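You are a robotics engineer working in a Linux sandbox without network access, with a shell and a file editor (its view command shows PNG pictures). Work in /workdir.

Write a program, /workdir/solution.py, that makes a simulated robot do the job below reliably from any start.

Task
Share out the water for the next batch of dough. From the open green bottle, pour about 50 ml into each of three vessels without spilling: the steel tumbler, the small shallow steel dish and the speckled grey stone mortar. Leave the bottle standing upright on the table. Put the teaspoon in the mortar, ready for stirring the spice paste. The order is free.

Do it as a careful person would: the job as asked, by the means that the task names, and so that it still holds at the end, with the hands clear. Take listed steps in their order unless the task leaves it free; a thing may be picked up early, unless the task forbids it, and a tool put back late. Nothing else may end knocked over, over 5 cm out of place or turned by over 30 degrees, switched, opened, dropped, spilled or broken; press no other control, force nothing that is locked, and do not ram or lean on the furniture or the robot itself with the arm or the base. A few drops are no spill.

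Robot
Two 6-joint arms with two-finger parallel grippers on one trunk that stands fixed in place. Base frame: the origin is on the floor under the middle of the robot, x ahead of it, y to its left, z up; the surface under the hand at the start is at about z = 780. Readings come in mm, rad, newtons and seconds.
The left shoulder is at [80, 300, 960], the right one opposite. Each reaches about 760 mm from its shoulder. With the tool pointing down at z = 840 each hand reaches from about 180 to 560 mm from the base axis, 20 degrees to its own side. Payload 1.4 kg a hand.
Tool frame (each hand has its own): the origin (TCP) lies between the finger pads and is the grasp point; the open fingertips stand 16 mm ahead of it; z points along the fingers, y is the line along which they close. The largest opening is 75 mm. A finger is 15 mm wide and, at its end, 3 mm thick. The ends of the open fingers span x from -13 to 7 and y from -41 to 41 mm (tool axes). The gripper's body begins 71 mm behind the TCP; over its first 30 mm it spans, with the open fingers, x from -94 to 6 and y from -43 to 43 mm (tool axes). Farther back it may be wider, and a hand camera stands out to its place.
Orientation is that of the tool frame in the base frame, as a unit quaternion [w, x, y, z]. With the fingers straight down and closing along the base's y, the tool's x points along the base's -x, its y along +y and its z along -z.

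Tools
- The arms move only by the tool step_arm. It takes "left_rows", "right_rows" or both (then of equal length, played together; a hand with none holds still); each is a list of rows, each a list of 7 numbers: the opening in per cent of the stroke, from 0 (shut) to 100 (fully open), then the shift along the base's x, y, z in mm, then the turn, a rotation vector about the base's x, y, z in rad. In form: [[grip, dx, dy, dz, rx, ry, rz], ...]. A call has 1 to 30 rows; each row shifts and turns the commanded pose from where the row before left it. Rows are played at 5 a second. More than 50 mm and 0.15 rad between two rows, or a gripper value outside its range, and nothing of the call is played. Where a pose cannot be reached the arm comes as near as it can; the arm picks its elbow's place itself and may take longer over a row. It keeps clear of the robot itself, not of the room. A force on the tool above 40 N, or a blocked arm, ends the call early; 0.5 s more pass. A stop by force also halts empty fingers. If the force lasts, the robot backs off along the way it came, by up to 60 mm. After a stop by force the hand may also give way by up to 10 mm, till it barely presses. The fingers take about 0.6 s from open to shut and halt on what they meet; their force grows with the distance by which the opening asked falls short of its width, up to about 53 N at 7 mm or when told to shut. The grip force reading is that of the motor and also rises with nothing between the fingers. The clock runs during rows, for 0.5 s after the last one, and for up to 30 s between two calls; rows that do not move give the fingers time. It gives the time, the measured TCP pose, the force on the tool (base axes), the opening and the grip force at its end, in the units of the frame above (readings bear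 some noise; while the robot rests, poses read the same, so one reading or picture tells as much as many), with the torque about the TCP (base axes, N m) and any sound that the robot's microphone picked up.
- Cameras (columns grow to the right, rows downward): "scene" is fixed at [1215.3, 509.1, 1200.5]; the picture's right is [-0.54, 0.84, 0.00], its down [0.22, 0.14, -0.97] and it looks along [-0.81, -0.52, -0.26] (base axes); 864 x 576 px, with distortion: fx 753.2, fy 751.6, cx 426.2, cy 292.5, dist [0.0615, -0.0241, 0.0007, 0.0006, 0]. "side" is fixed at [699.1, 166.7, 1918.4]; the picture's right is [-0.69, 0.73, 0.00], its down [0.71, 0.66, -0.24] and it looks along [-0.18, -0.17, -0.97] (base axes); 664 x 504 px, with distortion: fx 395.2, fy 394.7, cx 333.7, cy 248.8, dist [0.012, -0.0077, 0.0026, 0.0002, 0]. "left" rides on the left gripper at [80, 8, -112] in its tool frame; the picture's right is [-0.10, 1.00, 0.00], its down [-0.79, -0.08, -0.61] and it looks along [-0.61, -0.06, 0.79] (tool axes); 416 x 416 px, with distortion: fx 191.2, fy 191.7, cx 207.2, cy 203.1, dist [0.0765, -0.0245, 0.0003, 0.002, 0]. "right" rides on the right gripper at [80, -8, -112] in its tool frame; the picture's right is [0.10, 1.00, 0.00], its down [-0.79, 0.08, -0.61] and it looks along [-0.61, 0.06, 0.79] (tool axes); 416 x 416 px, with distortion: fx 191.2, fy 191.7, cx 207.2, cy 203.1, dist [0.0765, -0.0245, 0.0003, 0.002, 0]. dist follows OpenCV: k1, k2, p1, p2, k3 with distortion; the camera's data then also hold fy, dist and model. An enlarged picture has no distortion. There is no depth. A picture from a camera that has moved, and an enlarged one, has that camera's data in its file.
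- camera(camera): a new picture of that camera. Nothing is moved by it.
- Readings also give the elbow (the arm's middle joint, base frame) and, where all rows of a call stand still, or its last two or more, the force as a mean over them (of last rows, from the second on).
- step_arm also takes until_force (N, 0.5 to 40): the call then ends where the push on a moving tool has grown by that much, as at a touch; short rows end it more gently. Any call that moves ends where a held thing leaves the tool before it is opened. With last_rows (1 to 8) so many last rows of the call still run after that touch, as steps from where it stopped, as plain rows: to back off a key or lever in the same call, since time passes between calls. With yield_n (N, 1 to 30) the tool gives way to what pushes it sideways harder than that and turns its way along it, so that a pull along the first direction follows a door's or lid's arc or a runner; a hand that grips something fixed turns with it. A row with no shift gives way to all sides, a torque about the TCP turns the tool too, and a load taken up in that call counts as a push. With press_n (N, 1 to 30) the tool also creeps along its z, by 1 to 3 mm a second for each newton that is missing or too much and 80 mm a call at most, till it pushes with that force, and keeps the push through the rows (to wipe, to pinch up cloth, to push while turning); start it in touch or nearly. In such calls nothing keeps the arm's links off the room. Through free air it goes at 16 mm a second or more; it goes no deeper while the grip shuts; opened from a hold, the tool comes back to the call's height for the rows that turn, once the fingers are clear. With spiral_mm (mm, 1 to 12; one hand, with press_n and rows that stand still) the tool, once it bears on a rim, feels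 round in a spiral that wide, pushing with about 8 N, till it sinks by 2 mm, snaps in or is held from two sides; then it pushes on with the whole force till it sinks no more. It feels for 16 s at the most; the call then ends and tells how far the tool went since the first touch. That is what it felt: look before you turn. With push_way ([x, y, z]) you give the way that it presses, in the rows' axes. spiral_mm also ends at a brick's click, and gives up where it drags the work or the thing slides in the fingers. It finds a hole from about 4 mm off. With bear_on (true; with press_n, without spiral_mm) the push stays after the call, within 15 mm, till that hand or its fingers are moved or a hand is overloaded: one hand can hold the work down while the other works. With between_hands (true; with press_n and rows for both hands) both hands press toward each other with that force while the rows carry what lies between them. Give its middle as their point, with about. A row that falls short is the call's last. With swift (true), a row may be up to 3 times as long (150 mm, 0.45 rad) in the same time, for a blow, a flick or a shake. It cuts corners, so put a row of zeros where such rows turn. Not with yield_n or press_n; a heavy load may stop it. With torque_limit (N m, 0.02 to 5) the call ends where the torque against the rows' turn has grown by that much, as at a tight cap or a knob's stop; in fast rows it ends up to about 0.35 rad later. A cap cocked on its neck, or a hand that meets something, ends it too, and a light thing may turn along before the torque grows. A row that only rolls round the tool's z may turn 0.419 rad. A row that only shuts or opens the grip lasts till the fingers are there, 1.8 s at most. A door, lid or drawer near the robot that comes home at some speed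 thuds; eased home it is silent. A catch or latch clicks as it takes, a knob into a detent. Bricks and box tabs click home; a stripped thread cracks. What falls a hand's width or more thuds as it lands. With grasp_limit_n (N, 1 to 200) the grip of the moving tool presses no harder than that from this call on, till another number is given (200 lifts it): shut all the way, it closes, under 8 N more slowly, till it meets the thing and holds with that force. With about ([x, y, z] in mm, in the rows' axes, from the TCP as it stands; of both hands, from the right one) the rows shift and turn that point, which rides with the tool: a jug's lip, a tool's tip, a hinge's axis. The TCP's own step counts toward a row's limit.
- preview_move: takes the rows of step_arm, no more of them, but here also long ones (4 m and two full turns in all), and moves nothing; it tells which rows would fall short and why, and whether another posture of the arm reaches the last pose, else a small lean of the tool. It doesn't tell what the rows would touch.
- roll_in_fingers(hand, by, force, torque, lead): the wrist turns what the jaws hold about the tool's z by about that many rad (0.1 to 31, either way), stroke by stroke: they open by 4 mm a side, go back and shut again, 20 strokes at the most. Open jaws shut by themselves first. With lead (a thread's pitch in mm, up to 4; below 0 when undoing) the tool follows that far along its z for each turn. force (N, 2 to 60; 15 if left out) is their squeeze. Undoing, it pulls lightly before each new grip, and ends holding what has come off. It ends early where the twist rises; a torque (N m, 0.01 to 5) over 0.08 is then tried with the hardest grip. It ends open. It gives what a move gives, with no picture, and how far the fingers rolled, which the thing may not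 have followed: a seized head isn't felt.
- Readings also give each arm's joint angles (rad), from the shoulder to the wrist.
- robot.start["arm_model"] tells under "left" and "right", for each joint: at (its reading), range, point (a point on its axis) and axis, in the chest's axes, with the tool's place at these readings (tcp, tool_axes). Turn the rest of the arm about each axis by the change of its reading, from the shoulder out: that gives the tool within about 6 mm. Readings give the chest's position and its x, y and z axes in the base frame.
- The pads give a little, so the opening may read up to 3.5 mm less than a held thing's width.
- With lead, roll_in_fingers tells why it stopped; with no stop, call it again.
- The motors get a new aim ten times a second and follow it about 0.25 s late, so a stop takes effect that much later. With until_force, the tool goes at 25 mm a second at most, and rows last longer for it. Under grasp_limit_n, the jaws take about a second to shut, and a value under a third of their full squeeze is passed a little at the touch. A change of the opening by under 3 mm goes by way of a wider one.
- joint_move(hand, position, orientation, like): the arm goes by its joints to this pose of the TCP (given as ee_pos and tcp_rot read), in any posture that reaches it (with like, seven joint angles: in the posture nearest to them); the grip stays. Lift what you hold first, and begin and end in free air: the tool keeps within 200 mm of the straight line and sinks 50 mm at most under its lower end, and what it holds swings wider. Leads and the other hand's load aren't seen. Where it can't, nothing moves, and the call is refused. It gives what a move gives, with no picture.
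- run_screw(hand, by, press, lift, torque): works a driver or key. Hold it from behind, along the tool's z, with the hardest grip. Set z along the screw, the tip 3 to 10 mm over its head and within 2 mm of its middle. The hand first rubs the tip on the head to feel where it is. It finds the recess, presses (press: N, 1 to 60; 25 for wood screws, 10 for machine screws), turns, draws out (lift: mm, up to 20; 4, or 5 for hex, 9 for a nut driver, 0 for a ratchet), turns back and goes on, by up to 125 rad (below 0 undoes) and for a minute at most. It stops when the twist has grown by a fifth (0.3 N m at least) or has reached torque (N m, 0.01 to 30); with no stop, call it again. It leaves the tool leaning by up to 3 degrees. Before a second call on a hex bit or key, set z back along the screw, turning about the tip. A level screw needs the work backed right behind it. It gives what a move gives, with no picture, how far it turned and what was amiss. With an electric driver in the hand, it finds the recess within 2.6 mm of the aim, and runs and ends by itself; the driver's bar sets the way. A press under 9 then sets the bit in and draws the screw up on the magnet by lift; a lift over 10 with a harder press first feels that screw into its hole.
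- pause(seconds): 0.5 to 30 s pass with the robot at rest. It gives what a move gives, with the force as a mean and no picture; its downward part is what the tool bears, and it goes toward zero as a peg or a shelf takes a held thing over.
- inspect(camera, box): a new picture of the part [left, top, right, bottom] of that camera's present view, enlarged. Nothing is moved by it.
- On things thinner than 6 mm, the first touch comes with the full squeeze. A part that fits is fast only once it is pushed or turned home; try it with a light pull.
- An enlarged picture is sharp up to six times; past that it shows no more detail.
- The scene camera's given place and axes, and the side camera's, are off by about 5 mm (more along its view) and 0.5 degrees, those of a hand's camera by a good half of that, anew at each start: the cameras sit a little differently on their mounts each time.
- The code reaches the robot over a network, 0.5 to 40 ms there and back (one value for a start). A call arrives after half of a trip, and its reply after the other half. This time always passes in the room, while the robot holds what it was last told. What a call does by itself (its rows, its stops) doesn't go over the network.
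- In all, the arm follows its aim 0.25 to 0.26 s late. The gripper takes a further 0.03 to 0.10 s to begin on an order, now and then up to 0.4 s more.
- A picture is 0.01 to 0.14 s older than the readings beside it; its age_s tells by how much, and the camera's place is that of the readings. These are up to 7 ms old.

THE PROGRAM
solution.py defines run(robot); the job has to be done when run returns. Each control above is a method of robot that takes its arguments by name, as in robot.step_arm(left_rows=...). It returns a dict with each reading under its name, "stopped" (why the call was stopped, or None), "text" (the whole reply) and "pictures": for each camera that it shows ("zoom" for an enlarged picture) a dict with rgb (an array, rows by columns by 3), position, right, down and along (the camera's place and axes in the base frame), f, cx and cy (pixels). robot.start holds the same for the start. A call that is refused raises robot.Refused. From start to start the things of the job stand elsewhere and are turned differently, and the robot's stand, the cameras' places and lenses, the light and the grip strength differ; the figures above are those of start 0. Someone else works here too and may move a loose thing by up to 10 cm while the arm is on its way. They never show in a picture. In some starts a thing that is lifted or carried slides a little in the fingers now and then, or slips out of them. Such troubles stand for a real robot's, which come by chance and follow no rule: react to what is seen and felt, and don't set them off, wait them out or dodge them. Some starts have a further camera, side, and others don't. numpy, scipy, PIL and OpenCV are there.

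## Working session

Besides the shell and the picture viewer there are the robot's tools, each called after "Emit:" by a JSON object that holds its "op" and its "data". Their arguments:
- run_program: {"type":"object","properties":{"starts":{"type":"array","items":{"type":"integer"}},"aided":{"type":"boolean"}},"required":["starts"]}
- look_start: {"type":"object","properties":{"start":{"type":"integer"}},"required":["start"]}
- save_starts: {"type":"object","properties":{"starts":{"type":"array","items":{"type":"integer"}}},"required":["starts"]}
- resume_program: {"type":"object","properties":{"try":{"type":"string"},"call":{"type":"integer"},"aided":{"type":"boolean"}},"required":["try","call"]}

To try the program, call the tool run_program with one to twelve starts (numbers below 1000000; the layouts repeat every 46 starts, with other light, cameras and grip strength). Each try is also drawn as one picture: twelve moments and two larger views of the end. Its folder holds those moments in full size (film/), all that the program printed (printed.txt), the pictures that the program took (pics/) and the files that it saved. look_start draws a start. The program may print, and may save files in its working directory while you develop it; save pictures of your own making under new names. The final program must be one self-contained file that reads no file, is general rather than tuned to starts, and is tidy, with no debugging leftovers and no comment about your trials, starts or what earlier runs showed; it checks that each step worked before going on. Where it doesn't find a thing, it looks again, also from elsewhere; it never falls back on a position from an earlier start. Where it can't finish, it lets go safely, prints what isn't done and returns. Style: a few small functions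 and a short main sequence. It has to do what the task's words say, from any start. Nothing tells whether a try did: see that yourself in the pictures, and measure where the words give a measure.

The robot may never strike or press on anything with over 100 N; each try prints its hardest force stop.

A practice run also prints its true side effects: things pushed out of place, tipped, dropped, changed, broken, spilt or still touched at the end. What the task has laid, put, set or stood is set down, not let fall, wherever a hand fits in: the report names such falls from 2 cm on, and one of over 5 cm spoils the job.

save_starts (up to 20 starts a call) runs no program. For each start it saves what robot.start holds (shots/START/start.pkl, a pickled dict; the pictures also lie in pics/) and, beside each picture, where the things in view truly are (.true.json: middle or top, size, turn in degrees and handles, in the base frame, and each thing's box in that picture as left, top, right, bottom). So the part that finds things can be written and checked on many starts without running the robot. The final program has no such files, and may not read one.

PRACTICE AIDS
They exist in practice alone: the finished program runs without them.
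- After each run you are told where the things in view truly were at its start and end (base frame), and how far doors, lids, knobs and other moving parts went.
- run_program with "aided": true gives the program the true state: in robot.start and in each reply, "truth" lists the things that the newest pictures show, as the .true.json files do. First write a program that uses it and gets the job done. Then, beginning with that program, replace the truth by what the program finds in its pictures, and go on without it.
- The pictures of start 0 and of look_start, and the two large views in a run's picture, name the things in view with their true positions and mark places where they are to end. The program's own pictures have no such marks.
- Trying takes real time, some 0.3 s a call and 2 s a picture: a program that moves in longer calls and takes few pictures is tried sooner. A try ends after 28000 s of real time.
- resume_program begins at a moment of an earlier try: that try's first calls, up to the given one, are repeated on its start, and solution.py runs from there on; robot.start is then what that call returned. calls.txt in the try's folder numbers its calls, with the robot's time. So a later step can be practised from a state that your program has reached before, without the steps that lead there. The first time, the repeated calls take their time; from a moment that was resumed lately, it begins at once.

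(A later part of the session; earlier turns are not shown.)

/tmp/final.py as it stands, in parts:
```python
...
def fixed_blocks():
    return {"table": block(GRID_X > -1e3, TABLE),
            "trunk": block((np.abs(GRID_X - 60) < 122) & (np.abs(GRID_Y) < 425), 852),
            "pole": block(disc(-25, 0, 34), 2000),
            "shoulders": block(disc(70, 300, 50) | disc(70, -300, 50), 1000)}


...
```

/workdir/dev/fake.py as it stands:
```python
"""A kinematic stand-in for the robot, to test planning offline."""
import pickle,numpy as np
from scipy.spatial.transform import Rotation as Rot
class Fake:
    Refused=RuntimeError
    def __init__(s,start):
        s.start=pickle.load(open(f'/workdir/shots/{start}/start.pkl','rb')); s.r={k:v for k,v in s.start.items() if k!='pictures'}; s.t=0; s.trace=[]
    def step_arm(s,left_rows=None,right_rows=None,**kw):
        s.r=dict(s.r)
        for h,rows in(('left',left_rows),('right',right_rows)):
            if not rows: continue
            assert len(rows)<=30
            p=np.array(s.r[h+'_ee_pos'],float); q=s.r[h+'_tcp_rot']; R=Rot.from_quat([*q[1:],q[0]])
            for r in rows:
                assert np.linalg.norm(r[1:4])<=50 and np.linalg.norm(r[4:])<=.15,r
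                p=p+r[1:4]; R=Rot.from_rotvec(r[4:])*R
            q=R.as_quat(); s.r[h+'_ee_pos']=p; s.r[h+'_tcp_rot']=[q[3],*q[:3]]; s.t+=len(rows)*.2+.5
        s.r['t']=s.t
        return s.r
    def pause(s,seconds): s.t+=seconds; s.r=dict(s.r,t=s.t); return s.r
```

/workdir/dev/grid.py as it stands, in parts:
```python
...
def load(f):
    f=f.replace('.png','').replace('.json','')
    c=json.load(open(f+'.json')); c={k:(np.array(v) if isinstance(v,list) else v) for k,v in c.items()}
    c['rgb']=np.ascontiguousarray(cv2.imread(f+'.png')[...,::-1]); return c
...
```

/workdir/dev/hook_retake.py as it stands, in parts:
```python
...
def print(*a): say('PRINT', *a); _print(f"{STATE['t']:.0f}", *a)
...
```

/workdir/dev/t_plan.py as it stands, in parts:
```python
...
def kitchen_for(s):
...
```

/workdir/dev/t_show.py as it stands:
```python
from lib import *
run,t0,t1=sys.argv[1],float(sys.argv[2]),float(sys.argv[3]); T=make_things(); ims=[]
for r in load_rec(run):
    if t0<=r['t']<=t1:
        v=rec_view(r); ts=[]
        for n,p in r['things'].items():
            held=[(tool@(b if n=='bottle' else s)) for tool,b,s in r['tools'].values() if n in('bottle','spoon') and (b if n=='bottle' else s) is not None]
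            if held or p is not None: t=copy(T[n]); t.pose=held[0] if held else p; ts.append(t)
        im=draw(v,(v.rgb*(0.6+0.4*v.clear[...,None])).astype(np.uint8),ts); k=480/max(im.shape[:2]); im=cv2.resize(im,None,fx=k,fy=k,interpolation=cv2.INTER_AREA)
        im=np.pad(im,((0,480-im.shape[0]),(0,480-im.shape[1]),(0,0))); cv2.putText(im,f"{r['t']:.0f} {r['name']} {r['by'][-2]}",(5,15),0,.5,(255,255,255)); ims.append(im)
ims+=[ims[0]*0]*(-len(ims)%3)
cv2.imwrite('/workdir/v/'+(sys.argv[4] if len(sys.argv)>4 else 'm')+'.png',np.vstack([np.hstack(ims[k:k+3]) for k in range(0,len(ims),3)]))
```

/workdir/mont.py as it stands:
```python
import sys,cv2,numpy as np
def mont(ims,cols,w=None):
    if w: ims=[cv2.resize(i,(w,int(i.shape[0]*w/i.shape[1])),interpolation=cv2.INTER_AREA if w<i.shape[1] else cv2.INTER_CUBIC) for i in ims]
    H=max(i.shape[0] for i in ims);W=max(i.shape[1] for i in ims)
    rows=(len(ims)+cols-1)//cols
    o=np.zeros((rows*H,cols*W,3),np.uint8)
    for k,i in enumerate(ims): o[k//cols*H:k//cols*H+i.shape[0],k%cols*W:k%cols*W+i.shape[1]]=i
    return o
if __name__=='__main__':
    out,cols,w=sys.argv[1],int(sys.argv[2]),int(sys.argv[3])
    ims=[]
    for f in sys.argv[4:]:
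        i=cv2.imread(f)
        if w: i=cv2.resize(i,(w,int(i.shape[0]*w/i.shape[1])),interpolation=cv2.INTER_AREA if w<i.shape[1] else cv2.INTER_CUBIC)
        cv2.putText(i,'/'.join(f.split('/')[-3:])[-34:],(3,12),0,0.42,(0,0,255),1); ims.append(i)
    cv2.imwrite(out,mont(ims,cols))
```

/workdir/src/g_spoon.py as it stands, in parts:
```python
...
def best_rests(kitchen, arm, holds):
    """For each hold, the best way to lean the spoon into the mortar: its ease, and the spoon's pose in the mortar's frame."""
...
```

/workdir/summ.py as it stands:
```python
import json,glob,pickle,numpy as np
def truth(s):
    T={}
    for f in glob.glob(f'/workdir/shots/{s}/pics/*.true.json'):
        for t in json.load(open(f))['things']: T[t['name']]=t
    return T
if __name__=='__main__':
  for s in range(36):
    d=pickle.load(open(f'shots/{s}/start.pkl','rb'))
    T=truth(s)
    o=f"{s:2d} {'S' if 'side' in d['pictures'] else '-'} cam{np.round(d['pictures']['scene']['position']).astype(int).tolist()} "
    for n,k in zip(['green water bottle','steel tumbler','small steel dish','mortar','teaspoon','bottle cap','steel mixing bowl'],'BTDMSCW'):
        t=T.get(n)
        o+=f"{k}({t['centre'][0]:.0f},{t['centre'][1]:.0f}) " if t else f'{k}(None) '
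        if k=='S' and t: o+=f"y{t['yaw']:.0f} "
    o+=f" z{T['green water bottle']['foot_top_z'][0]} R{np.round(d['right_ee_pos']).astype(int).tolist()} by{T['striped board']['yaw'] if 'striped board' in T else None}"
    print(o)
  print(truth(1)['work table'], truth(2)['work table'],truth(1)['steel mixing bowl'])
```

Emit:
{"op": "run_program", "data": {"starts": [123,94,99,115,3,26], "aided": true}}

```text
start 123: the program ran to its end; ended at 173 s after 123 calls; force stops 0; side effects: none; picture: runs/028_start123/film.png
truly, at the start (base frame, mm): green water bottle middle [294.0, -70.0, 907.0], turned -105.0 degrees; steel tumbler middle [456.0, -107.0, 828.0], turned 59.0 degrees; small steel dish middle [414.0, 24.0, 795.0], turned -162.0 degrees; mortar middle [453.0, -442.0, 825.0], turned -175.0 degrees; work table top [755.0, 400.0, 780.0], turned -90.0 degrees; teaspoon middle [334.0, -253.0, 787.0], turned -85.0 degrees; kitchen scale tare button middle [604.0, -405.0, 799.0], slid to -0.0 (shut 0.0, open 2.0); striped board middle [622.0, 409.0, 788.0], turned -73.0 degrees; dough strand middle [660.0, 405.0, 798.0]; kitchen scale middle [690.0, -350.0, 789.0], turned -90.0 degrees; bottle cap middle [280.0, 10.0, 789.0], turned -90.0 degrees; hanging ring middle [572.0, 563.0, 785.0], turned to -0.4 degrees (shut -1.0, open 100.0); dough scrap middle [676.0, 134.0, 794.0]; dough lump middle [730.0, 188.0, 812.0]; steel mixing bowl middle [735.0, 148.0, 821.0], turned -90.0 degrees; dough ring middle [785.0, 421.0, 786.0]
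truly, at the end (base frame, mm): green water bottle middle [294.0, -70.0, 907.0], turned -105.0 degrees; steel tumbler middle [456.0, -107.0, 828.0], turned 59.0 degrees; small steel dish middle [414.0, 24.0, 795.0], turned -162.0 degrees; mortar middle [453.0, -442.0, 825.0], turned -175.0 degrees; work table top [755.0, 400.0, 780.0], turned -90.0 degrees; teaspoon middle [470.0, -408.0, 857.0], turned -122.0 degrees
truly, parts that move: kitchen scale tare button slides from 0 (shut) to 2 (open) mm: -0 at the start, -0 to -0 on the way, -0 at the end; hanging ring turns from -1 (shut) to 100 (open) degrees: -0.4 at the start, -0.4 to -0.4 on the way, -0.4 at the end
102 spoon: no hand can get at the spoon in the mortar
114 spoon: no hand can get at the spoon in the mortar
173 real 239 p c Sr in in in in in RETAKE in

start 94: the program ran to its end; ended at 885 s after 607 calls; force stops 0; side effects: teaspoon was dropped, not set down; teaspoon was let fall 10 cm into its place; picture: runs/028_start94/film.png
truly, at the start (base frame, mm): green water bottle middle [711.0, -112.0, 907.0], turned 123.0 degrees; steel tumbler middle [636.0, -33.0, 828.0], turned 24.0 degrees; small steel dish middle [414.0, -37.0, 795.0], turned -69.0 degrees; mortar middle [788.0, -402.0, 825.0], turned 144.0 degrees; work table top [534.0, 463.0, 780.0], turned -45.0 degrees; teaspoon middle [677.0, -366.0, 787.0], turned -135.0 degrees; striped board middle [433.0, 376.0, 788.0], turned -28.0 degrees; dough strand middle [463.0, 400.0, 798.0]; bottle cap middle [474.0, -148.0, 789.0], turned -45.0 degrees; hanging ring middle [289.0, 449.0, 785.0], turned to -0.4 degrees (shut -1.0, open 100.0); dough ring middle [519.0, 510.0, 786.0]; dough ring middle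 [540.0, 499.0, 786.0]; dough ring middle [499.0, 525.0, 786.0]; dough ring middle [563.0, 490.0, 786.0]; dough ring middle [481.0, 541.0, 786.0]; dough lump middle [666.0, 296.0, 812.0]
truly, at the end (base frame, mm): green water bottle middle [711.0, -112.0, 907.0], turned 123.0 degrees; steel tumbler middle [635.0, -31.0, 828.0], turned 20.0 degrees; small steel dish middle [414.0, -37.0, 795.0], turned -69.0 degrees; mortar middle [788.0, -402.0, 825.0], turned 144.0 degrees; work table top [534.0, 463.0, 780.0], turned -45.0 degrees; teaspoon middle [821.0, -400.0, 855.0], turned -158.0 degrees; dough strand middle [463.0, 400.0, 798.0]; dough ring middle [563.0, 490.0, 786.0]; dough ring middle [540.0, 499.0, 786.0]; dough ring middle [588.0, 487.0, 786.0]; dough ring middle [519.0, 510.0, 786.0]; dough ring middle [579.0, 509.0, 786.0]; dough ring middle [556.0, 519.0, 786.0]; dough ring middle [614.0, 492.0, 786.0]; dough ring middle [602.0, 516.0, 786.0]; dough ring middle [536.0, 534.0, 786.0]
truly, parts that move: hanging ring turns from -1 (shut) to 100 (open) degrees: -0.4 at the start, -0.4 to -0.4 on the way, -0.4 at the end; kitchen scale tare button slides from 0 (shut) to 2 (open) mm: -0 at the start, -0 to -0 on the way, -0 at the end; pail handle turns from 0 (shut) to 200 (open) degrees: -0 at the start, -0 to -0 on the way, -0 at the end
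116 spoon: the right arm was stopped (stopped in row 8 (right hand): the held thing left the tool; the commanded pose is now the measured one)
170 spoon: the spoon has been moved
228 spoon: the left arm was stopped (stopped in row 3 (right hand): the held thing left the tool; the commanded pose is now the measured one)
302 spoon: no hand can get at the spoon in the mortar
430 spoon: no hand can get at the spoon in the mortar
510 spoon: no hand can get at the spoon in the mortar
594 spoon: no hand can get at the spoon in the mortar
720 spoon: no hand can get at the spoon in the mortar
805 spoon: no hand can get at the spoon in the mortar
883 spoon: no hand can get at the spoon in the mortar
883 Not done: spoon
883 Traceback (most recent call last):
  File "solution.py", line 1652, in run
    try: _run(Spy(robot))
         ~~~~^^^^^^^^^^^^
  File "solution.py", line 1667, in _run
    del kitchen.fixtures["spoon's handle"]
        ~~~~~~~~~~~~~~~~^^^^^^^^^^^^^^^^^^
KeyError: "spoon's handle"

883 real 1006 p p c p p c p c p c Sr p c Sr p p p c p p c p c p p c p c in p c p p c p p c p c p p c p c in p c p p p p c p c p c p c p c in p c p c p p p c p c p c p c p c in p c p p p p c p c p c p c p c in p c p p c p p c p c p c p c p c in p c p p p p c p c p c p c p c in

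start 99: the program ran to its end; ended at 171 s after 125 calls; force stops 0; side effects: none; picture: runs/028_start99/film.png
truly, at the start (base frame, mm): green water bottle middle [275.0, -125.0, 907.0], turned -16.0 degrees; steel tumbler middle [625.0, -171.0, 828.0], turned 151.0 degrees; small steel dish middle [431.0, -16.0, 795.0], turned -161.0 degrees; mortar middle [452.0, -289.0, 825.0], turned -145.0 degrees; work table top [755.0, 350.0, 780.0], turned -90.0 degrees; teaspoon middle [247.0, -353.0, 787.0], turned -82.0 degrees; striped board middle [622.0, 359.0, 788.0], turned -73.0 degrees; bottle cap middle [280.0, -40.0, 789.0], turned -90.0 degrees; dough strand middle [660.0, 355.0, 798.0]; hanging ring middle [572.0, 513.0, 785.0], turned to -0.4 degrees (shut -1.0, open 100.0); kitchen scale tare button middle [604.0, -455.0, 799.0], slid to -0.0 (shut 0.0, open 2.0); dough scrap middle [676.0, 84.0, 794.0]; dough lump middle [730.0, 138.0, 812.0]; steel mixing bowl middle [735.0, 98.0, 821.0], turned -90.0 degrees; dough ring middle [778.0, 394.0, 786.0]; dough ring middle [785.0, 371.0, 786.0]
truly, at the end (base frame, mm): green water bottle middle [275.0, -125.0, 907.0], turned -16.0 degrees; steel tumbler middle [625.0, -171.0, 828.0], turned 151.0 degrees; small steel dish middle [431.0, -16.0, 795.0], turned -161.0 degrees; mortar middle [452.0, -289.0, 825.0], turned -145.0 degrees; work table top [755.0, 350.0, 780.0], turned -90.0 degrees; teaspoon middle [464.0, -319.0, 855.0], turned 106.0 degrees; pail lid middle [550.0, 770.0, 1048.0], turned -90.0 degrees
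truly, parts that move: hanging ring turns from -1 (shut) to 100 (open) degrees: -0.4 at the start, -0.4 to -0.4 on the way, -0.4 at the end; kitchen scale tare button slides from 0 (shut) to 2 (open) mm: -0 at the start, -0 to -0 on the way, -0 at the end
90 spoon: the spoon has shifted in the fingers
102 spoon: the spoon has shifted in the fingers
171 real 247 p c Sr in in in RETAKE in

start 115: the program ran to its end; ended at 146 s after 111 calls; force stops 0; side effects: none; picture: runs/028_start115/film.png
truly, at the start (base frame, mm): green water bottle middle [297.0, -139.0, 907.0], turned 29.0 degrees; steel tumbler middle [696.0, -178.0, 828.0], turned -156.0 degrees; small steel dish middle [391.0, 138.0, 795.0], turned -11.0 degrees; mortar middle [452.0, -314.0, 825.0], turned -57.0 degrees; teaspoon middle [309.0, -311.0, 787.0], turned 77.0 degrees; bottle cap middle [330.0, -40.0, 789.0], turned -90.0 degrees; striped board middle [672.0, 359.0, 788.0], turned -73.0 degrees; hanging ring middle [622.0, 513.0, 785.0], turned to -0.4 degrees (shut -1.0, open 100.0); dough strand middle [710.0, 355.0, 798.0]; kitchen scale tare button middle [654.0, -455.0, 799.0], slid to -0.0 (shut 0.0, open 2.0); dough scrap middle [726.0, 84.0, 794.0]; dough lump middle [780.0, 138.0, 812.0]; steel mixing bowl middle [785.0, 98.0, 821.0], turned -90.0 degrees
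truly, at the end (base frame, mm): green water bottle middle [297.0, -139.0, 907.0], turned 29.0 degrees; steel tumbler middle [696.0, -178.0, 828.0], turned -156.0 degrees; small steel dish middle [391.0, 138.0, 795.0], turned -11.0 degrees; mortar middle [452.0, -314.0, 825.0], turned -57.0 degrees; teaspoon middle [454.0, -352.0, 857.0], turned 91.0 degrees
truly, parts that move: hanging ring turns from -1 (shut) to 100 (open) degrees: -0.4 at the start, -0.4 to -0.4 on the way, -0.4 at the end; kitchen scale tare button slides from 0 (shut) to 2 (open) mm: -0 at the start, -0 to -0 on the way, -0 at the end
146 real 216 p c Sr in in in RETAKE in

start 3: the program ran to its end; ended at 181 s after 126 calls; force stops 0; side effects: none; picture: runs/028_start3/film.png
truly, at the start (base frame, mm): green water bottle middle [438.0, -166.0, 907.0], turned -17.0 degrees; steel tumbler middle [610.0, -122.0, 828.0], turned 150.0 degrees; small steel dish middle [389.0, 73.0, 795.0], turned -71.0 degrees; mortar middle [402.0, -458.0, 825.0], turned 102.0 degrees; work table top [805.0, 350.0, 780.0], turned -90.0 degrees; teaspoon middle [317.0, -316.0, 787.0], turned 148.0 degrees; bottle cap middle [330.0, -40.0, 789.0], turned -90.0 degrees; striped board middle [672.0, 359.0, 788.0], turned -73.0 degrees; kitchen scale tare button middle [654.0, -455.0, 799.0], slid to -0.0 (shut 0.0, open 2.0); hanging ring middle [622.0, 513.0, 785.0], turned to -0.4 degrees (shut -1.0, open 100.0); dough strand middle [710.0, 355.0, 798.0]; kitchen scale middle [740.0, -400.0, 789.0], turned -90.0 degrees; dough scrap middle [726.0, 84.0, 794.0]; dough lump middle [780.0, 138.0, 812.0]; steel mixing bowl middle [785.0, 98.0, 821.0], turned -90.0 degrees; dough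 ring middle [828.0, 394.0, 786.0]
truly, at the end (base frame, mm): green water bottle middle [438.0, -166.0, 907.0], turned -17.0 degrees; steel tumbler middle [610.0, -122.0, 828.0], turned 150.0 degrees; small steel dish middle [389.0, 73.0, 795.0], turned -71.0 degrees; mortar middle [402.0, -458.0, 825.0], turned 101.0 degrees; work table top [805.0, 350.0, 780.0], turned -90.0 degrees; teaspoon middle [405.0, -420.0, 857.0], turned -87.0 degrees; pail lid middle [600.0, 770.0, 1048.0], turned -90.0 degrees
truly, parts that move: kitchen scale tare button slides from 0 (shut) to 2 (open) mm: -0 at the start, -0 to -0 on the way, -0 at the end; hanging ring turns from -1 (shut) to 100 (open) degrees: -0.4 at the start, -0.4 to -0.4 on the way, -0.4 at the end
89 spoon: the spoon has shifted in the fingers
147 spoon: the spoon has shifted in the fingers
181 real 247 p c Sr in in in RETAKE in

start 26: the program ran to its end; ended at 360 s after 245 calls; force stops 0; side effects: none; picture: runs/028_start26/film.png
truly, at the start (base frame, mm): green water bottle middle [411.0, -142.0, 907.0], turned -165.0 degrees; steel tumbler middle [586.0, -127.0, 828.0], turned -41.0 degrees; small steel dish middle [391.0, 57.0, 795.0], turned 165.0 degrees; mortar middle [456.0, -530.0, 825.0], turned 52.0 degrees; work table top [805.0, 300.0, 780.0], turned -90.0 degrees; teaspoon middle [321.0, -264.0, 787.0], turned -99.0 degrees; bottle cap middle [330.0, -90.0, 789.0], turned -90.0 degrees; striped board middle [672.0, 309.0, 788.0], turned -73.0 degrees; hanging ring middle [622.0, 463.0, 785.0], turned to -0.4 degrees (shut -1.0, open 100.0); dough strand middle [710.0, 305.0, 798.0]; kitchen scale tare button middle [654.0, -505.0, 799.0], slid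 to -0.0 (shut 0.0, open 2.0); kitchen scale middle [740.0, -450.0, 789.0], turned -90.0 degrees; dough scrap middle [726.0, 34.0, 794.0]; dough lump middle [780.0, 88.0, 812.0]; dough ring middle [824.0, 369.0, 786.0]; dough ring middle [828.0, 344.0, 786.0]
truly, at the end (base frame, mm): green water bottle middle [411.0, -142.0, 907.0], turned -165.0 degrees; steel tumbler middle [586.0, -127.0, 828.0], turned -41.0 degrees; small steel dish middle [391.0, 57.0, 795.0], turned 165.0 degrees; mortar middle [476.0, -543.0, 825.0], turned 41.0 degrees; work table top [805.0, 300.0, 780.0], turned -90.0 degrees; teaspoon middle [501.0, -526.0, 853.0], turned -108.0 degrees; pail lid middle [600.0, 720.0, 1048.0], turned -90.0 degrees
truly, parts that move: hanging ring turns from -1 (shut) to 100 (open) degrees: -0.4 at the start, -0.4 to -0.4 on the way, -0.4 at the end; kitchen scale tare button slides from 0 (shut) to 2 (open) mm: -0 at the start, -0 to -0 on the way, -0 at the end
94 spoon: the spoon has shifted in the fingers
134 spoon: no hand can get at the spoon in the mortar
149 spoon: no hand can get at the spoon in the mortar
163 spoon: no hand can get at the spoon in the mortar
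182 spoon: no hand can get at the spoon in the mortar
239 spoon: no hand can get at the spoon in the mortar
253 spoon: no hand can get at the spoon in the mortar
266 spoon: no hand can get at the spoon in the mortar
320 spoon: no hand can get at the spoon in the mortar
337 spoon: no hand can get at the spoon in the mortar
355 spoon: no hand can get at the spoon in the mortar
355 Not done: spoon
360 real 466 p c Sr in c in c in c in c c in c c in c in c in c c in c c in c c in
```

```bash
cd /workdir; for s in 123 94 99 115 3 26; do echo == $s; grep " z [0-9]*\.[0-9] lag\|jaws . 0\|examine.*mortar\|PRINT spoon\|lift_spoon" runs/028_start$s/log.txt | awk '$1<235' | grep -v "no hand" | cut -c1-130 | head -32 | awk '{ if ($2=="z") printf "%s/%s/%s ", $3,$5,$7; else print }'; done
```

```text
== 123
800.4/-0.3/2.1 796.4/1.7/6.3 796.2/4.5/10.3 796.1/7.4/9.8 796.3/5.1/7.8 82   jaws r 0 7.5 [ 334.8 -210.9  796.4] err(tool) [-3.3 -1.3 -4.5] [ 0.4 -0.4 -0. ] bias [-0.   0.6  0.4 -0.7 -0.1  0.1] call 49
84 lift_spoon right 30
91 examine 0.6 mortar [ 454.2 -443.5  823.8] tilt 0.0 votes 0.72 true [453.0, -442.0, 825.0] yaw -175.0 tilt 0 z [780.0, 870.0] of
899.9/0.5/2.3 144   jaws r 0 6.9 [ 470.2 -382.6  890.4] err(tool) [-1.9 -0.5  2.4] [ 0.2 -0.2 -0.1] bias [ 0.1  0.8  0.2 -0.4  0.   0.2] call 10
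151 examine 0.3 mortar [ 456.3 -443.1  823.8] tilt 0.0 votes 0.76 true [453.0, -442.0, 825.0] yaw -175.0 tilt 0 z [780.0, 870.0] o
895.4/2.8/2.7 == 94
804.6/6.7/0.1 801.4/9.5/2.3 798.7/9.8/1.4 797.4/11.5/3.1 797.8/9.4/2.1 114   jaws r 0 5.0 [ 668.6 -366.8  798.4] err(tool) [-10.   -1.4  -3.9] [ 0.3 -1.3 -0.5] bias [ 0.1 -0.  -0.  -0.1 -0.  -0.1] call
116 PRINT spoon: the right arm was stopped (stopped in row 8 (right hand): the held thing left the tool; the commanded pose is now
801.2/3.2/2.0 799.7/7.8/2.2 800.1/5.7/1.6 150   jaws r 0 4.2 [ 673.2 -357.4  806.4] err(tool) [-15.3  -6.   -0.3] [ 1.1 -3.3 -1. ] bias [-0.  -0.2  1.9 -1.3 -0.3  0.1] call
152 lift_spoon right 63
806.7/8.8/8.4 806.1/14.2/7.4 806.2/11.8/7.1 170 PRINT spoon: the spoon has been moved
807.9/7.1/1.0 801.8/7.0/0.5 800.5/8.7/3.1 800.3/11.5/6.0 800.6/9.3/3.2 219   jaws r 0 7.5 [304.9 158.  800.4] err(tool) [-5.7 -0.1 -7.9] [-0.1 -0.8  0.1] bias [-0.   0.6 -1.9  1.1 -0.1  0.1] call 152
220 lift_spoon right 30
228 PRINT spoon: the left arm was stopped (stopped in row 3 (right hand): the held thing left the tool; the commanded pose is now 
== 99
799.7/0.4/2.7 795.3/2.0/6.5 795.1/4.8/9.2 794.8/7.5/13.8 795.0/5.2/10.5 78   jaws r 0 1.9 [ 244.1 -302.3  794.6] err(tool) [ 1.2  1.3 -4.6] [-0.1  0.6 -0.3] bias [ 0.1  0.7  0.2 -0.6 -0.  -0. ] call 46
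80 lift_spoon right 37
90 examine 3.6 mortar [ 454.6 -288.7  823.8] tilt 0.0 votes 0.70 true [452.0, -289.0, 825.0] yaw -145.0 tilt 0 z [780.0, 870.0] of
90 PRINT spoon: the spoon has shifted in the fingers
102 examine 4.7 mortar [ 458.  -285.5  823.8] tilt 0.0 votes 0.98 true [452.0, -289.0, 825.0] yaw -145.0 tilt 0 z [780.0, 870.0] o
102 PRINT spoon: the spoon has shifted in the fingers
111 examine 0.4 mortar [ 458.2 -285.1  823.8] tilt 0.0 votes 0.93 true [452.0, -289.0, 825.0] yaw -145.0 tilt 0 z [780.0, 870.0] o
898.4/-1.4/2.4 146   jaws r 0 8.0 [ 505.9 -335.7  891.3] err(tool) [ 0.6 -0.   0.8] [-0.1  0.  -0.1] bias [-0.   0.7 -0.2 -0.1 -0.1 -0.1] call 10
152 examine 4.5 mortar [ 460.8 -283.1  823.8] tilt 0.0 votes 0.81 true [452.0, -289.0, 825.0] yaw -145.0 tilt 0 z [780.0, 870.0] o
905.4/2.3/2.0 == 115
799.4/0.1/1.9 793.7/0.4/1.9 793.3/2.9/4.6 792.9/5.6/7.6 792.7/8.4/11.3 792.9/6.1/8.1 74   jaws r 0 8.2 [ 278.8 -361.4  792.9] err(tool) [ 3.1 -1.7 -5.5] [0.4 1.  0.3] bias [-0.   0.5  0.2 -0.2 -0.6 -0.1] call 48
76 lift_spoon right 36
86 examine 1.3 mortar [ 433.3 -318.8  823.8] tilt 0.0 votes 0.43 true [452.0, -314.0, 825.0] yaw -57.0 tilt 0 z [780.0, 870.0] off
912.0/6.2/0.8 909.8/10.0/3.4 120   jaws r 0 8.6 [ 432.2 -381.5  893.5] err(tool) [ 1.5 -0.2  0.9] [-0.   0.  -0.4] bias [-0.3  0.6  0.4 -0.8 -0.1 -0.7] call 88
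124 examine 2.0 mortar [ 437.  -310.5  823.8] tilt 0.0 votes 0.66 true [452.0, -314.0, 825.0] yaw -57.0 tilt 0 z [780.0, 870.0] of
898.5/5.2/1.3 893.4/6.1/1.5 == 3
799.1/-0.3/4.1 798.9/5.5/5.2 798.7/8.4/6.4 799.0/6.2/5.5 79   jaws r 0 5.7 [ 327.8 -316.6  799. ] err(tool) [ 1.6  0.1 -5.9] [-0.1 -0.1  0. ] bias [ 0.1  0.7  0.2 -0.3 -0.6  0.2] call 46
81 lift_spoon right 80
89 examine 0.9 mortar [ 401.2 -456.2  823.8] tilt 0.0 votes 0.51 true [402.0, -458.0, 825.0] yaw 102.0 tilt 0 z [780.0, 870.0] off
89 PRINT spoon: the spoon has shifted in the fingers
103 examine 0.3 mortar [ 401.4 -456.   823.8] tilt 0.0 votes 0.55 true [402.0, -458.0, 825.0] yaw 102.0 tilt 0 z [780.0, 870.0] of
884.8/-3.9/6.4 138   jaws r 0 7.0 [ 375.5 -398.1  894.8] err(tool) [-1.1 -2.3  1.3] [ 0.1  0.1 -0.2] bias [-0.1  0.4  0.5 -0.4 -0.1 -0.3] call 91
147 examine 1.4 mortar [ 403.1 -455.8  823.8] tilt 0.0 votes 0.58 true [402.0, -458.0, 825.0] yaw 101.0 tilt 0 z [780.0, 870.0] of
147 PRINT spoon: the spoon has shifted in the fingers
158 examine 0.3 mortar [ 403.3 -456.1  823.8] tilt 0.0 votes 0.58 true [402.0, -458.0, 825.0] yaw 101.0 tilt 0 z [780.0, 870.0] of
911.9/6.8/1.8 905.3/6.2/2.0 == 26
801.4/3.7/5.6 800.8/9.1/9.9 801.3/7.2/7.2 81   jaws r 0 1.9 [ 299.6 -235.3  800.6] err(tool) [ 3.7 -4.2 -5.3] [ 1.3  1.6 -0.2] bias [ 0.3  0.2  0.3  0.1 -0.1  0.2] call 45
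82 lift_spoon right 83
94 examine 4.3 mortar [ 435.4 -526.4  823.8] tilt 0.0 votes 0.35 true [456.0, -530.0, 825.0] yaw 52.0 tilt 0 z [780.0, 870.0] off 
94 PRINT spoon: the spoon has shifted in the fingers
106 examine 1.7 mortar [ 436.4 -525.1  823.8] tilt 0.0 votes 0.43 true [456.0, -530.0, 825.0] yaw 52.0 tilt 0 z [780.0, 870.0] off
882.9/17.8/6.0 882.4/23.3/12.2 882.0/28.9/13.4 
```

```bash
cd /workdir; awk '$1>=70 && $1<=134' runs/028_start26/log.txt | cut -c1-200; python3 dev/t_show.py 028_start26 93 107
```

```text
70   settle r [ 303.3 -242.7  873.5] err(tool) [-0.3 -2.1 -1.1] [ 0.4 -0.6  0.2] bias [0. 0. 0. 0. 0. 0.]
70 examine 5.0 spoon [ 300.5 -256.7  787. ] tilt 0.0 yaw -101 votes 0.95 true [321.0, -264.0, 787.0] yaw -99.0 tilt 0 z [780.0, 794.0] off [-0.2  0.6  0.1  6.1 -0.1  2.4]
72   settle r [ 299.7 -239.9  848. ] err(tool) [ 0.5 -0.8 -0.2] [ 0.1  0.2 -0.1] bias [ 0.3  0.2  0.3  0.1 -0.1  0.2]
72 examine 4.2 spoon [ 297.6 -252.9  787. ] tilt 0.0 yaw -99 votes 0.91 true [321.0, -264.0, 787.0] yaw -99.0 tilt 0 z [780.0, 794.0] off [-0.2  0.6  0.1  6.  -0.1  2.4]
75   jaws r 40.0 30.3 [ 298.8 -240.4  847.3] err(tool) [0.2 0.2 0.5] [ 0.   0.1 -0.1] bias [ 0.3  0.2  0.3  0.1 -0.1  0.2] call 40
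76   settle r [ 295.9 -236.6  807.6] err(tool) [ 1.  -0.2 -0.6] [-0.   0.1  0.3] bias [ 0.3  0.2  0.3  0.1 -0.1  0.2]
77     z 801.4 lag 3.7 push 5.6
78     z 800.8 lag 9.1 push 9.9
78     z 801.3 lag 7.2 push 7.2
81   jaws r 0 1.9 [ 299.6 -235.3  800.6] err(tool) [ 3.7 -4.2 -5.3] [ 1.3  1.6 -0.2] bias [ 0.3  0.2  0.3  0.1 -0.1  0.2] call 45
82   lifted to [ 294.9 -238.4  879.6] 1.9
82 lift_spoon right 83
94   settle r [ 448.4 -513.4  985.4] err(tool) [-0.7  3.   2.5] [-0.5 -0.1  0.4] bias [-0.1  0.7 -0.6  0.2 -0.8  0.2]
94 examine 4.3 mortar [ 435.4 -526.4  823.8] tilt 0.0 votes 0.35 true [456.0, -530.0, 825.0] yaw 52.0 tilt 0 z [780.0, 870.0] off [-0.1 -0.4 -0.1  0.7  1.2  2.3]
94   slid by [-3.5  3.1] 3.7 score [ 4. 24.]
94   slid by [-9.1  5.4] -1.1 score [ 1. 55.]
94   slid by [-18.6  -2.6] -11.5 score [-2. 24.]
94 PRINT spoon: the spoon has shifted in the fingers
99   jaws l 100 75.0 [ 416.8   14.6 1102.8] err(tool) [-2.  -1.6 -2.5] [-0.2  0.2 -0.2] bias [0. 0. 0. 0. 0. 0.] call 57
100   jaws l 100 75.0 [ 416.8   14.5 1102.9] err(tool) [-2.1 -1.5 -2.5] [-0.2  0.2 -0.2] bias [0. 0. 0. 0. 0. 0.] call 58
106   settle r [ 412.4 -491.   955. ] err(tool) [0.3 0.9 0.5] [ 0.1 -0.2  0.2] bias [-0.5  0.2  0.6 -2.2 -0.1  0.3]
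106 examine 1.7 mortar [ 436.4 -525.1  823.8] tilt 0.0 votes 0.43 true [456.0, -530.0, 825.0] yaw 52.0 tilt 0 z [780.0, 870.0] off [-0.1 -0.4 -0.1  0.8  1.1  2.3]
106   slid by [10.7  0.8] 0.2 score [22. 55.]
106   slid by [9.9 6.6] 13.3 score [ 4. 36.]
106   slid by [16.3  1.6] -19.8 score [ 5. 37.]
109   settle r [ 414.  -481.1  962.1] err(tool) [ 0.1 -0.1  0.4] [ 0.3  0.  -0.2] bias [-0.2 -0.5  0.4 -0.5 -0.3  0.2]
112   settle r [ 413.4 -479.8  890.6] err(tool) [-0.1  2.   0.1] [-0.3 -0.1  0.3] bias [-0.3 -0.3  0.2 -0.3 -0.6 -0.1]
114     z 882.9 lag 17.8 push 6.0
114     z 882.4 lag 23.3 push 12.2
116     z 882.0 lag 28.9 push 13.4
118   jaws r 40.0 29.8 [ 418.5 -484.   897.5] err(tool) [ -5.2 -14.8  -0.2] [ 0.  -0.2 -2. ] bias [0. 0. 0. 0. 0. 0.] call 76
120   jaws r 100 74.7 [ 419.5 -489.9  918.5] err(tool) [26.3 35.5  8.2] [ 7.1 -3.9 -9.5] bias [0. 0. 0. 0. 0. 0.] call 78
120 in mortar [ 401.4 -518.8  853.6] -42 64 true [451.0, -501.0, 865.0] yaw -65.0 tilt 63 z [798.0, 931.0] [ 439.3 -523.2] true [457.0, -530.0, 825.0] yaw 51.0 tilt 0 z [780.0, 870.0]
134   look_down [ 441.3 -521.1  867.5] 80 votes before 0.9103486346960463
134 in mortar [ 405.2 -520.   854.1] -42 60 true [501.0, -526.0, 853.0] yaw -108.0 tilt 45 z [798.0, 908.0] [ 442.3 -523.8] true [476.0, -543.0, 825.0] yaw 41.0 tilt 0 z [780.0, 870.0]
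134 PRINT spoon: no hand can get at the spoon in the mortar
```

View /workdir/v/m.png

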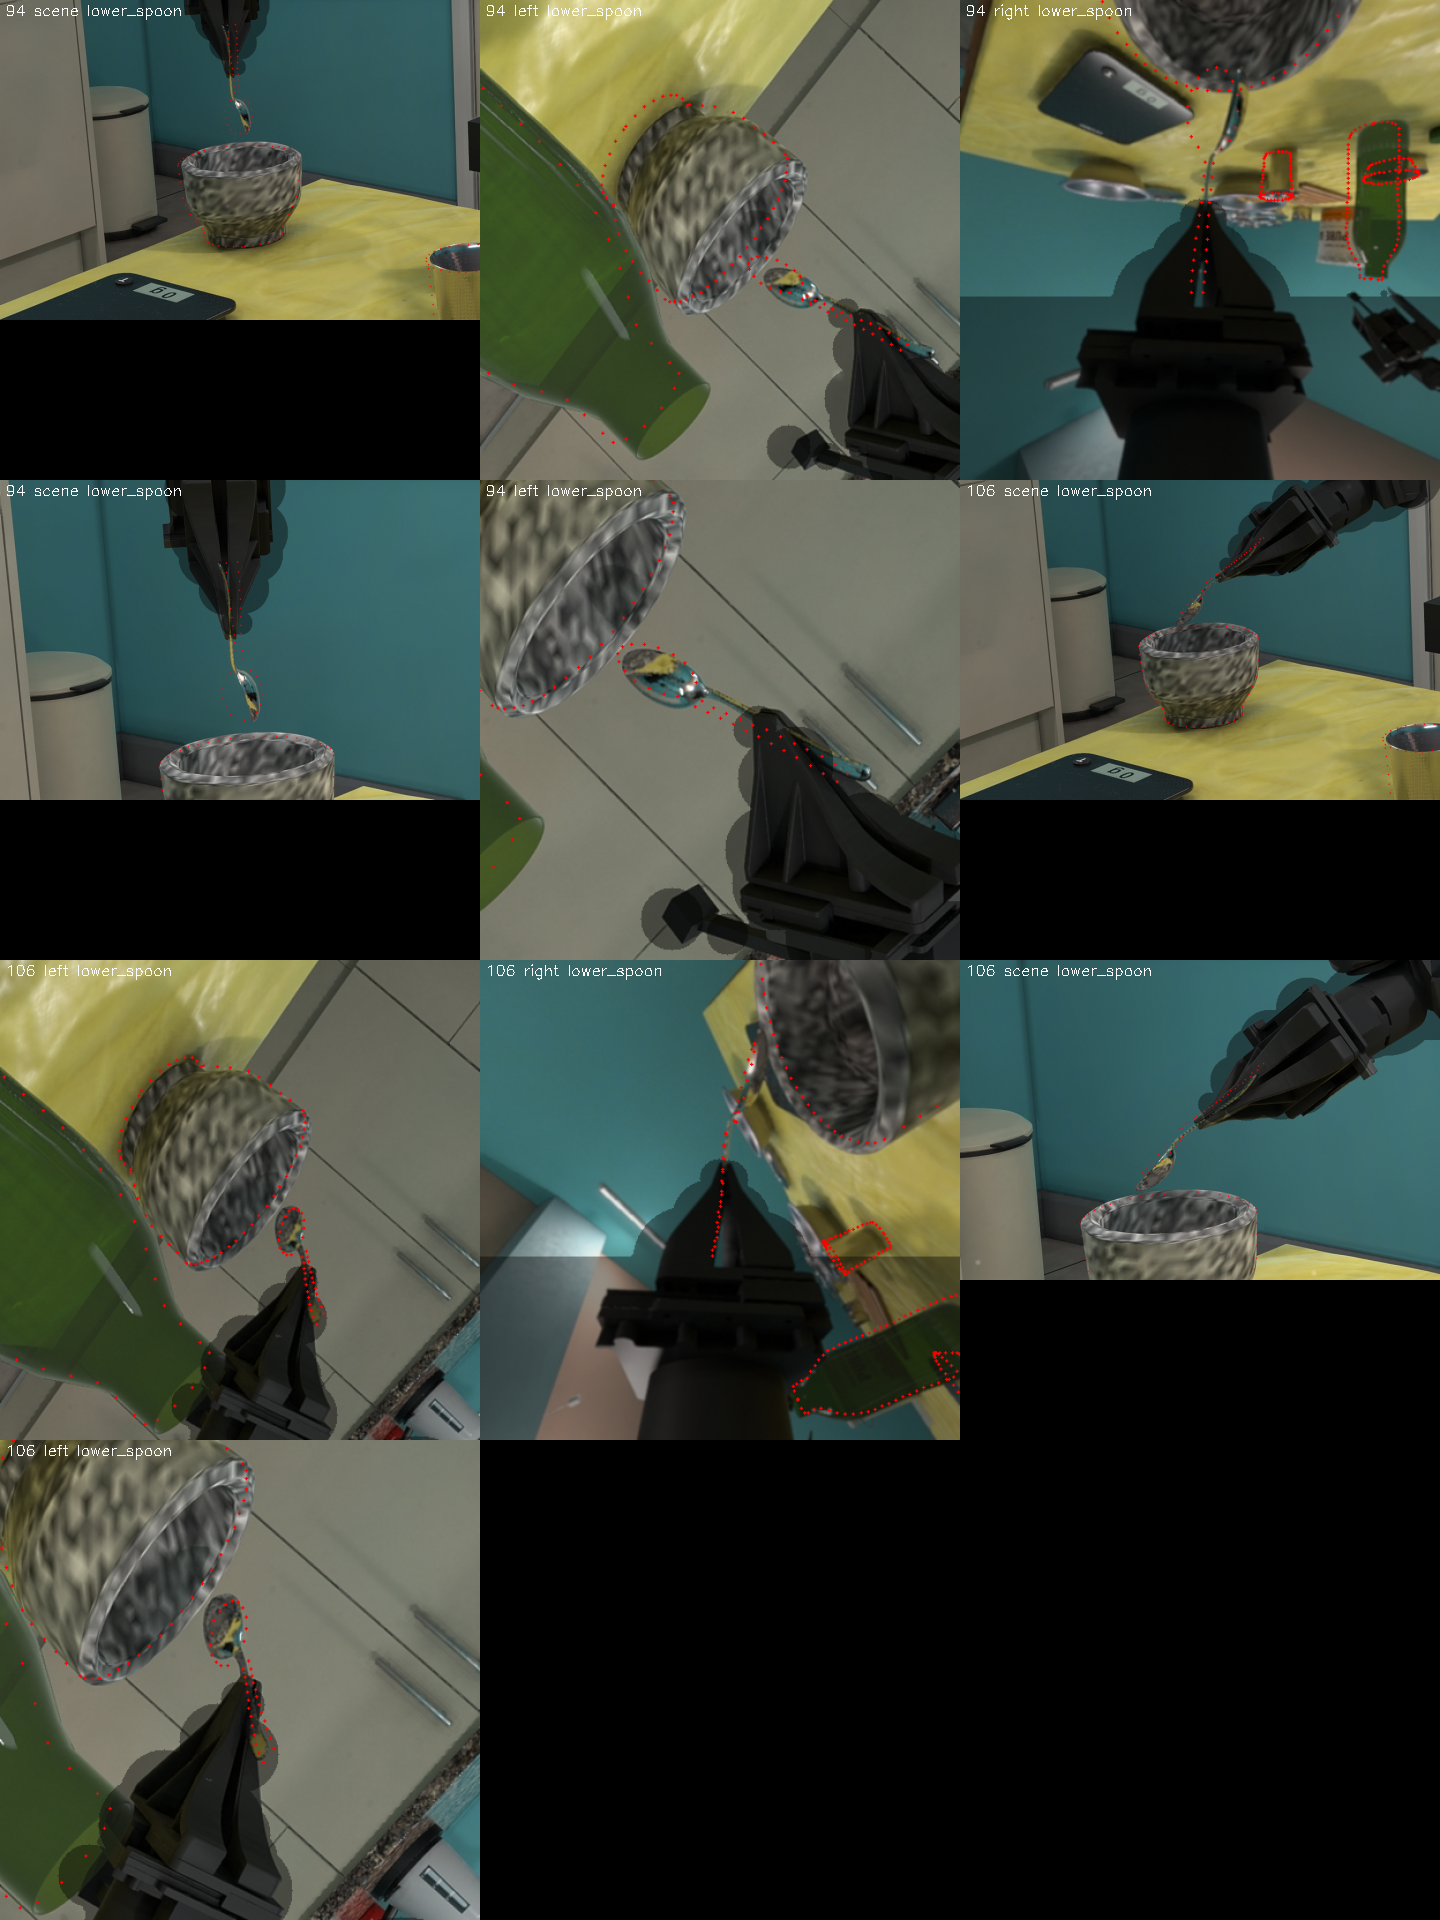

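```bash
cd /workdir; cat > dev/t_shift.py <<'E'
import lib, t_plan
from t_plan import *
K=kitchen_for(0); K.fixtures=fixed_blocks(); K.standing={'mortar'}
for run in sorted(os.listdir('/workdir/runs')):
    if run[:3] not in sys.argv[1:] or not os.path.exists(f'/workdir/runs/{run}/rec.pkl'): continue
    R=pickle.load(open(f'/workdir/runs/{run}/rec.pkl','rb')); out=[]; last=None
    log=open(f'/workdir/runs/{run}/log.txt').read().split('\n')
    for r in R:
        if 'lower_spoon' in r['by'] and r['t']!=last:
            last=r['t']; K.errors.values=r['errors'][0]; K.things['mortar'].pose=r['things']['mortar']
            for a in K.arms:
                s=r['tools'][a.name][2]
                if s is not None: out.append(f"{best_rests(K,a,inv(s)[None])[0][0]:.0f}")
    z=[l.split()[4] for l in log if ' z ' in l and 'lag' in l and float(l.split()[2])>850]
    print(run[:3]+run[9:],'/'.join(out),'lag',z[-1] if z else None,end=' | ',flush=True)
E
cd dev; python3 t_shift.py 022 023 024 025 028
```

```text
02249 10/13 lag 0.8 | 02250 22 lag 4.8 | 02252 22 lag 10.8 | 02253 19 lag 1.7 | 02255 19 lag -0.2 | 02256 20 lag 2.8 | 02258 10 lag 2.4 | 02259 34/19/18 lag 1.9 | 02263 25 lag 4.0 | 02264 22 lag 7.7 | 02265 13 lag 0.8 | 02268 21 lag 2.9 | 02354 21 lag 1.1 | 02357 22 lag 1.7 | 02360 22 lag 9.8 | 02361 22 lag 0.9 | 02362 22 lag 11.0 | 02366 9 lag 3.0 | 02367 15 lag 0.7 | 02369 22 lag 7.1 | 02370 22 lag 4.9 | 02373 22 lag 4.7 | 02374  lag None | 02375 22 lag 7.3 | 02460 22 lag 8.3 | 02467 14 lag 0.3 | 02470 22 lag 1.8 | 02471 13 lag -0.4 | 02472 21 lag 8.9 | 02474 22 lag 1.4 | 02476 22 lag 3.5 | 02477 22 lag 4.9 | 02478  lag None | 02479 8 lag 4.2 | 02480 21 lag 2.6 | 02481 22 lag 3.8 | 025101 9/14 lag -0.4 | 025109 30 lag 16.3 | 025110 8 lag 3.0 | 025111 15 lag 2.7 | 025115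 22 lag 3.5 | 025123  lag None | 02578 22 lag 1.4 | 02592 22 lag 1.9 | 02593 9/11 lag -0.2 | 02594  lag None | 02596 22 lag 7.3 | 02599 8 lag 2.9 | 028115 22/19 lag 6.1 | 028123 13/15 lag 2.8 | 02826 11/-3 lag 28.9 | 0283 10/10/16/19 lag 6.2 | 02894  lag None | 02899 22/21/13/19 lag 2.3 | 
```

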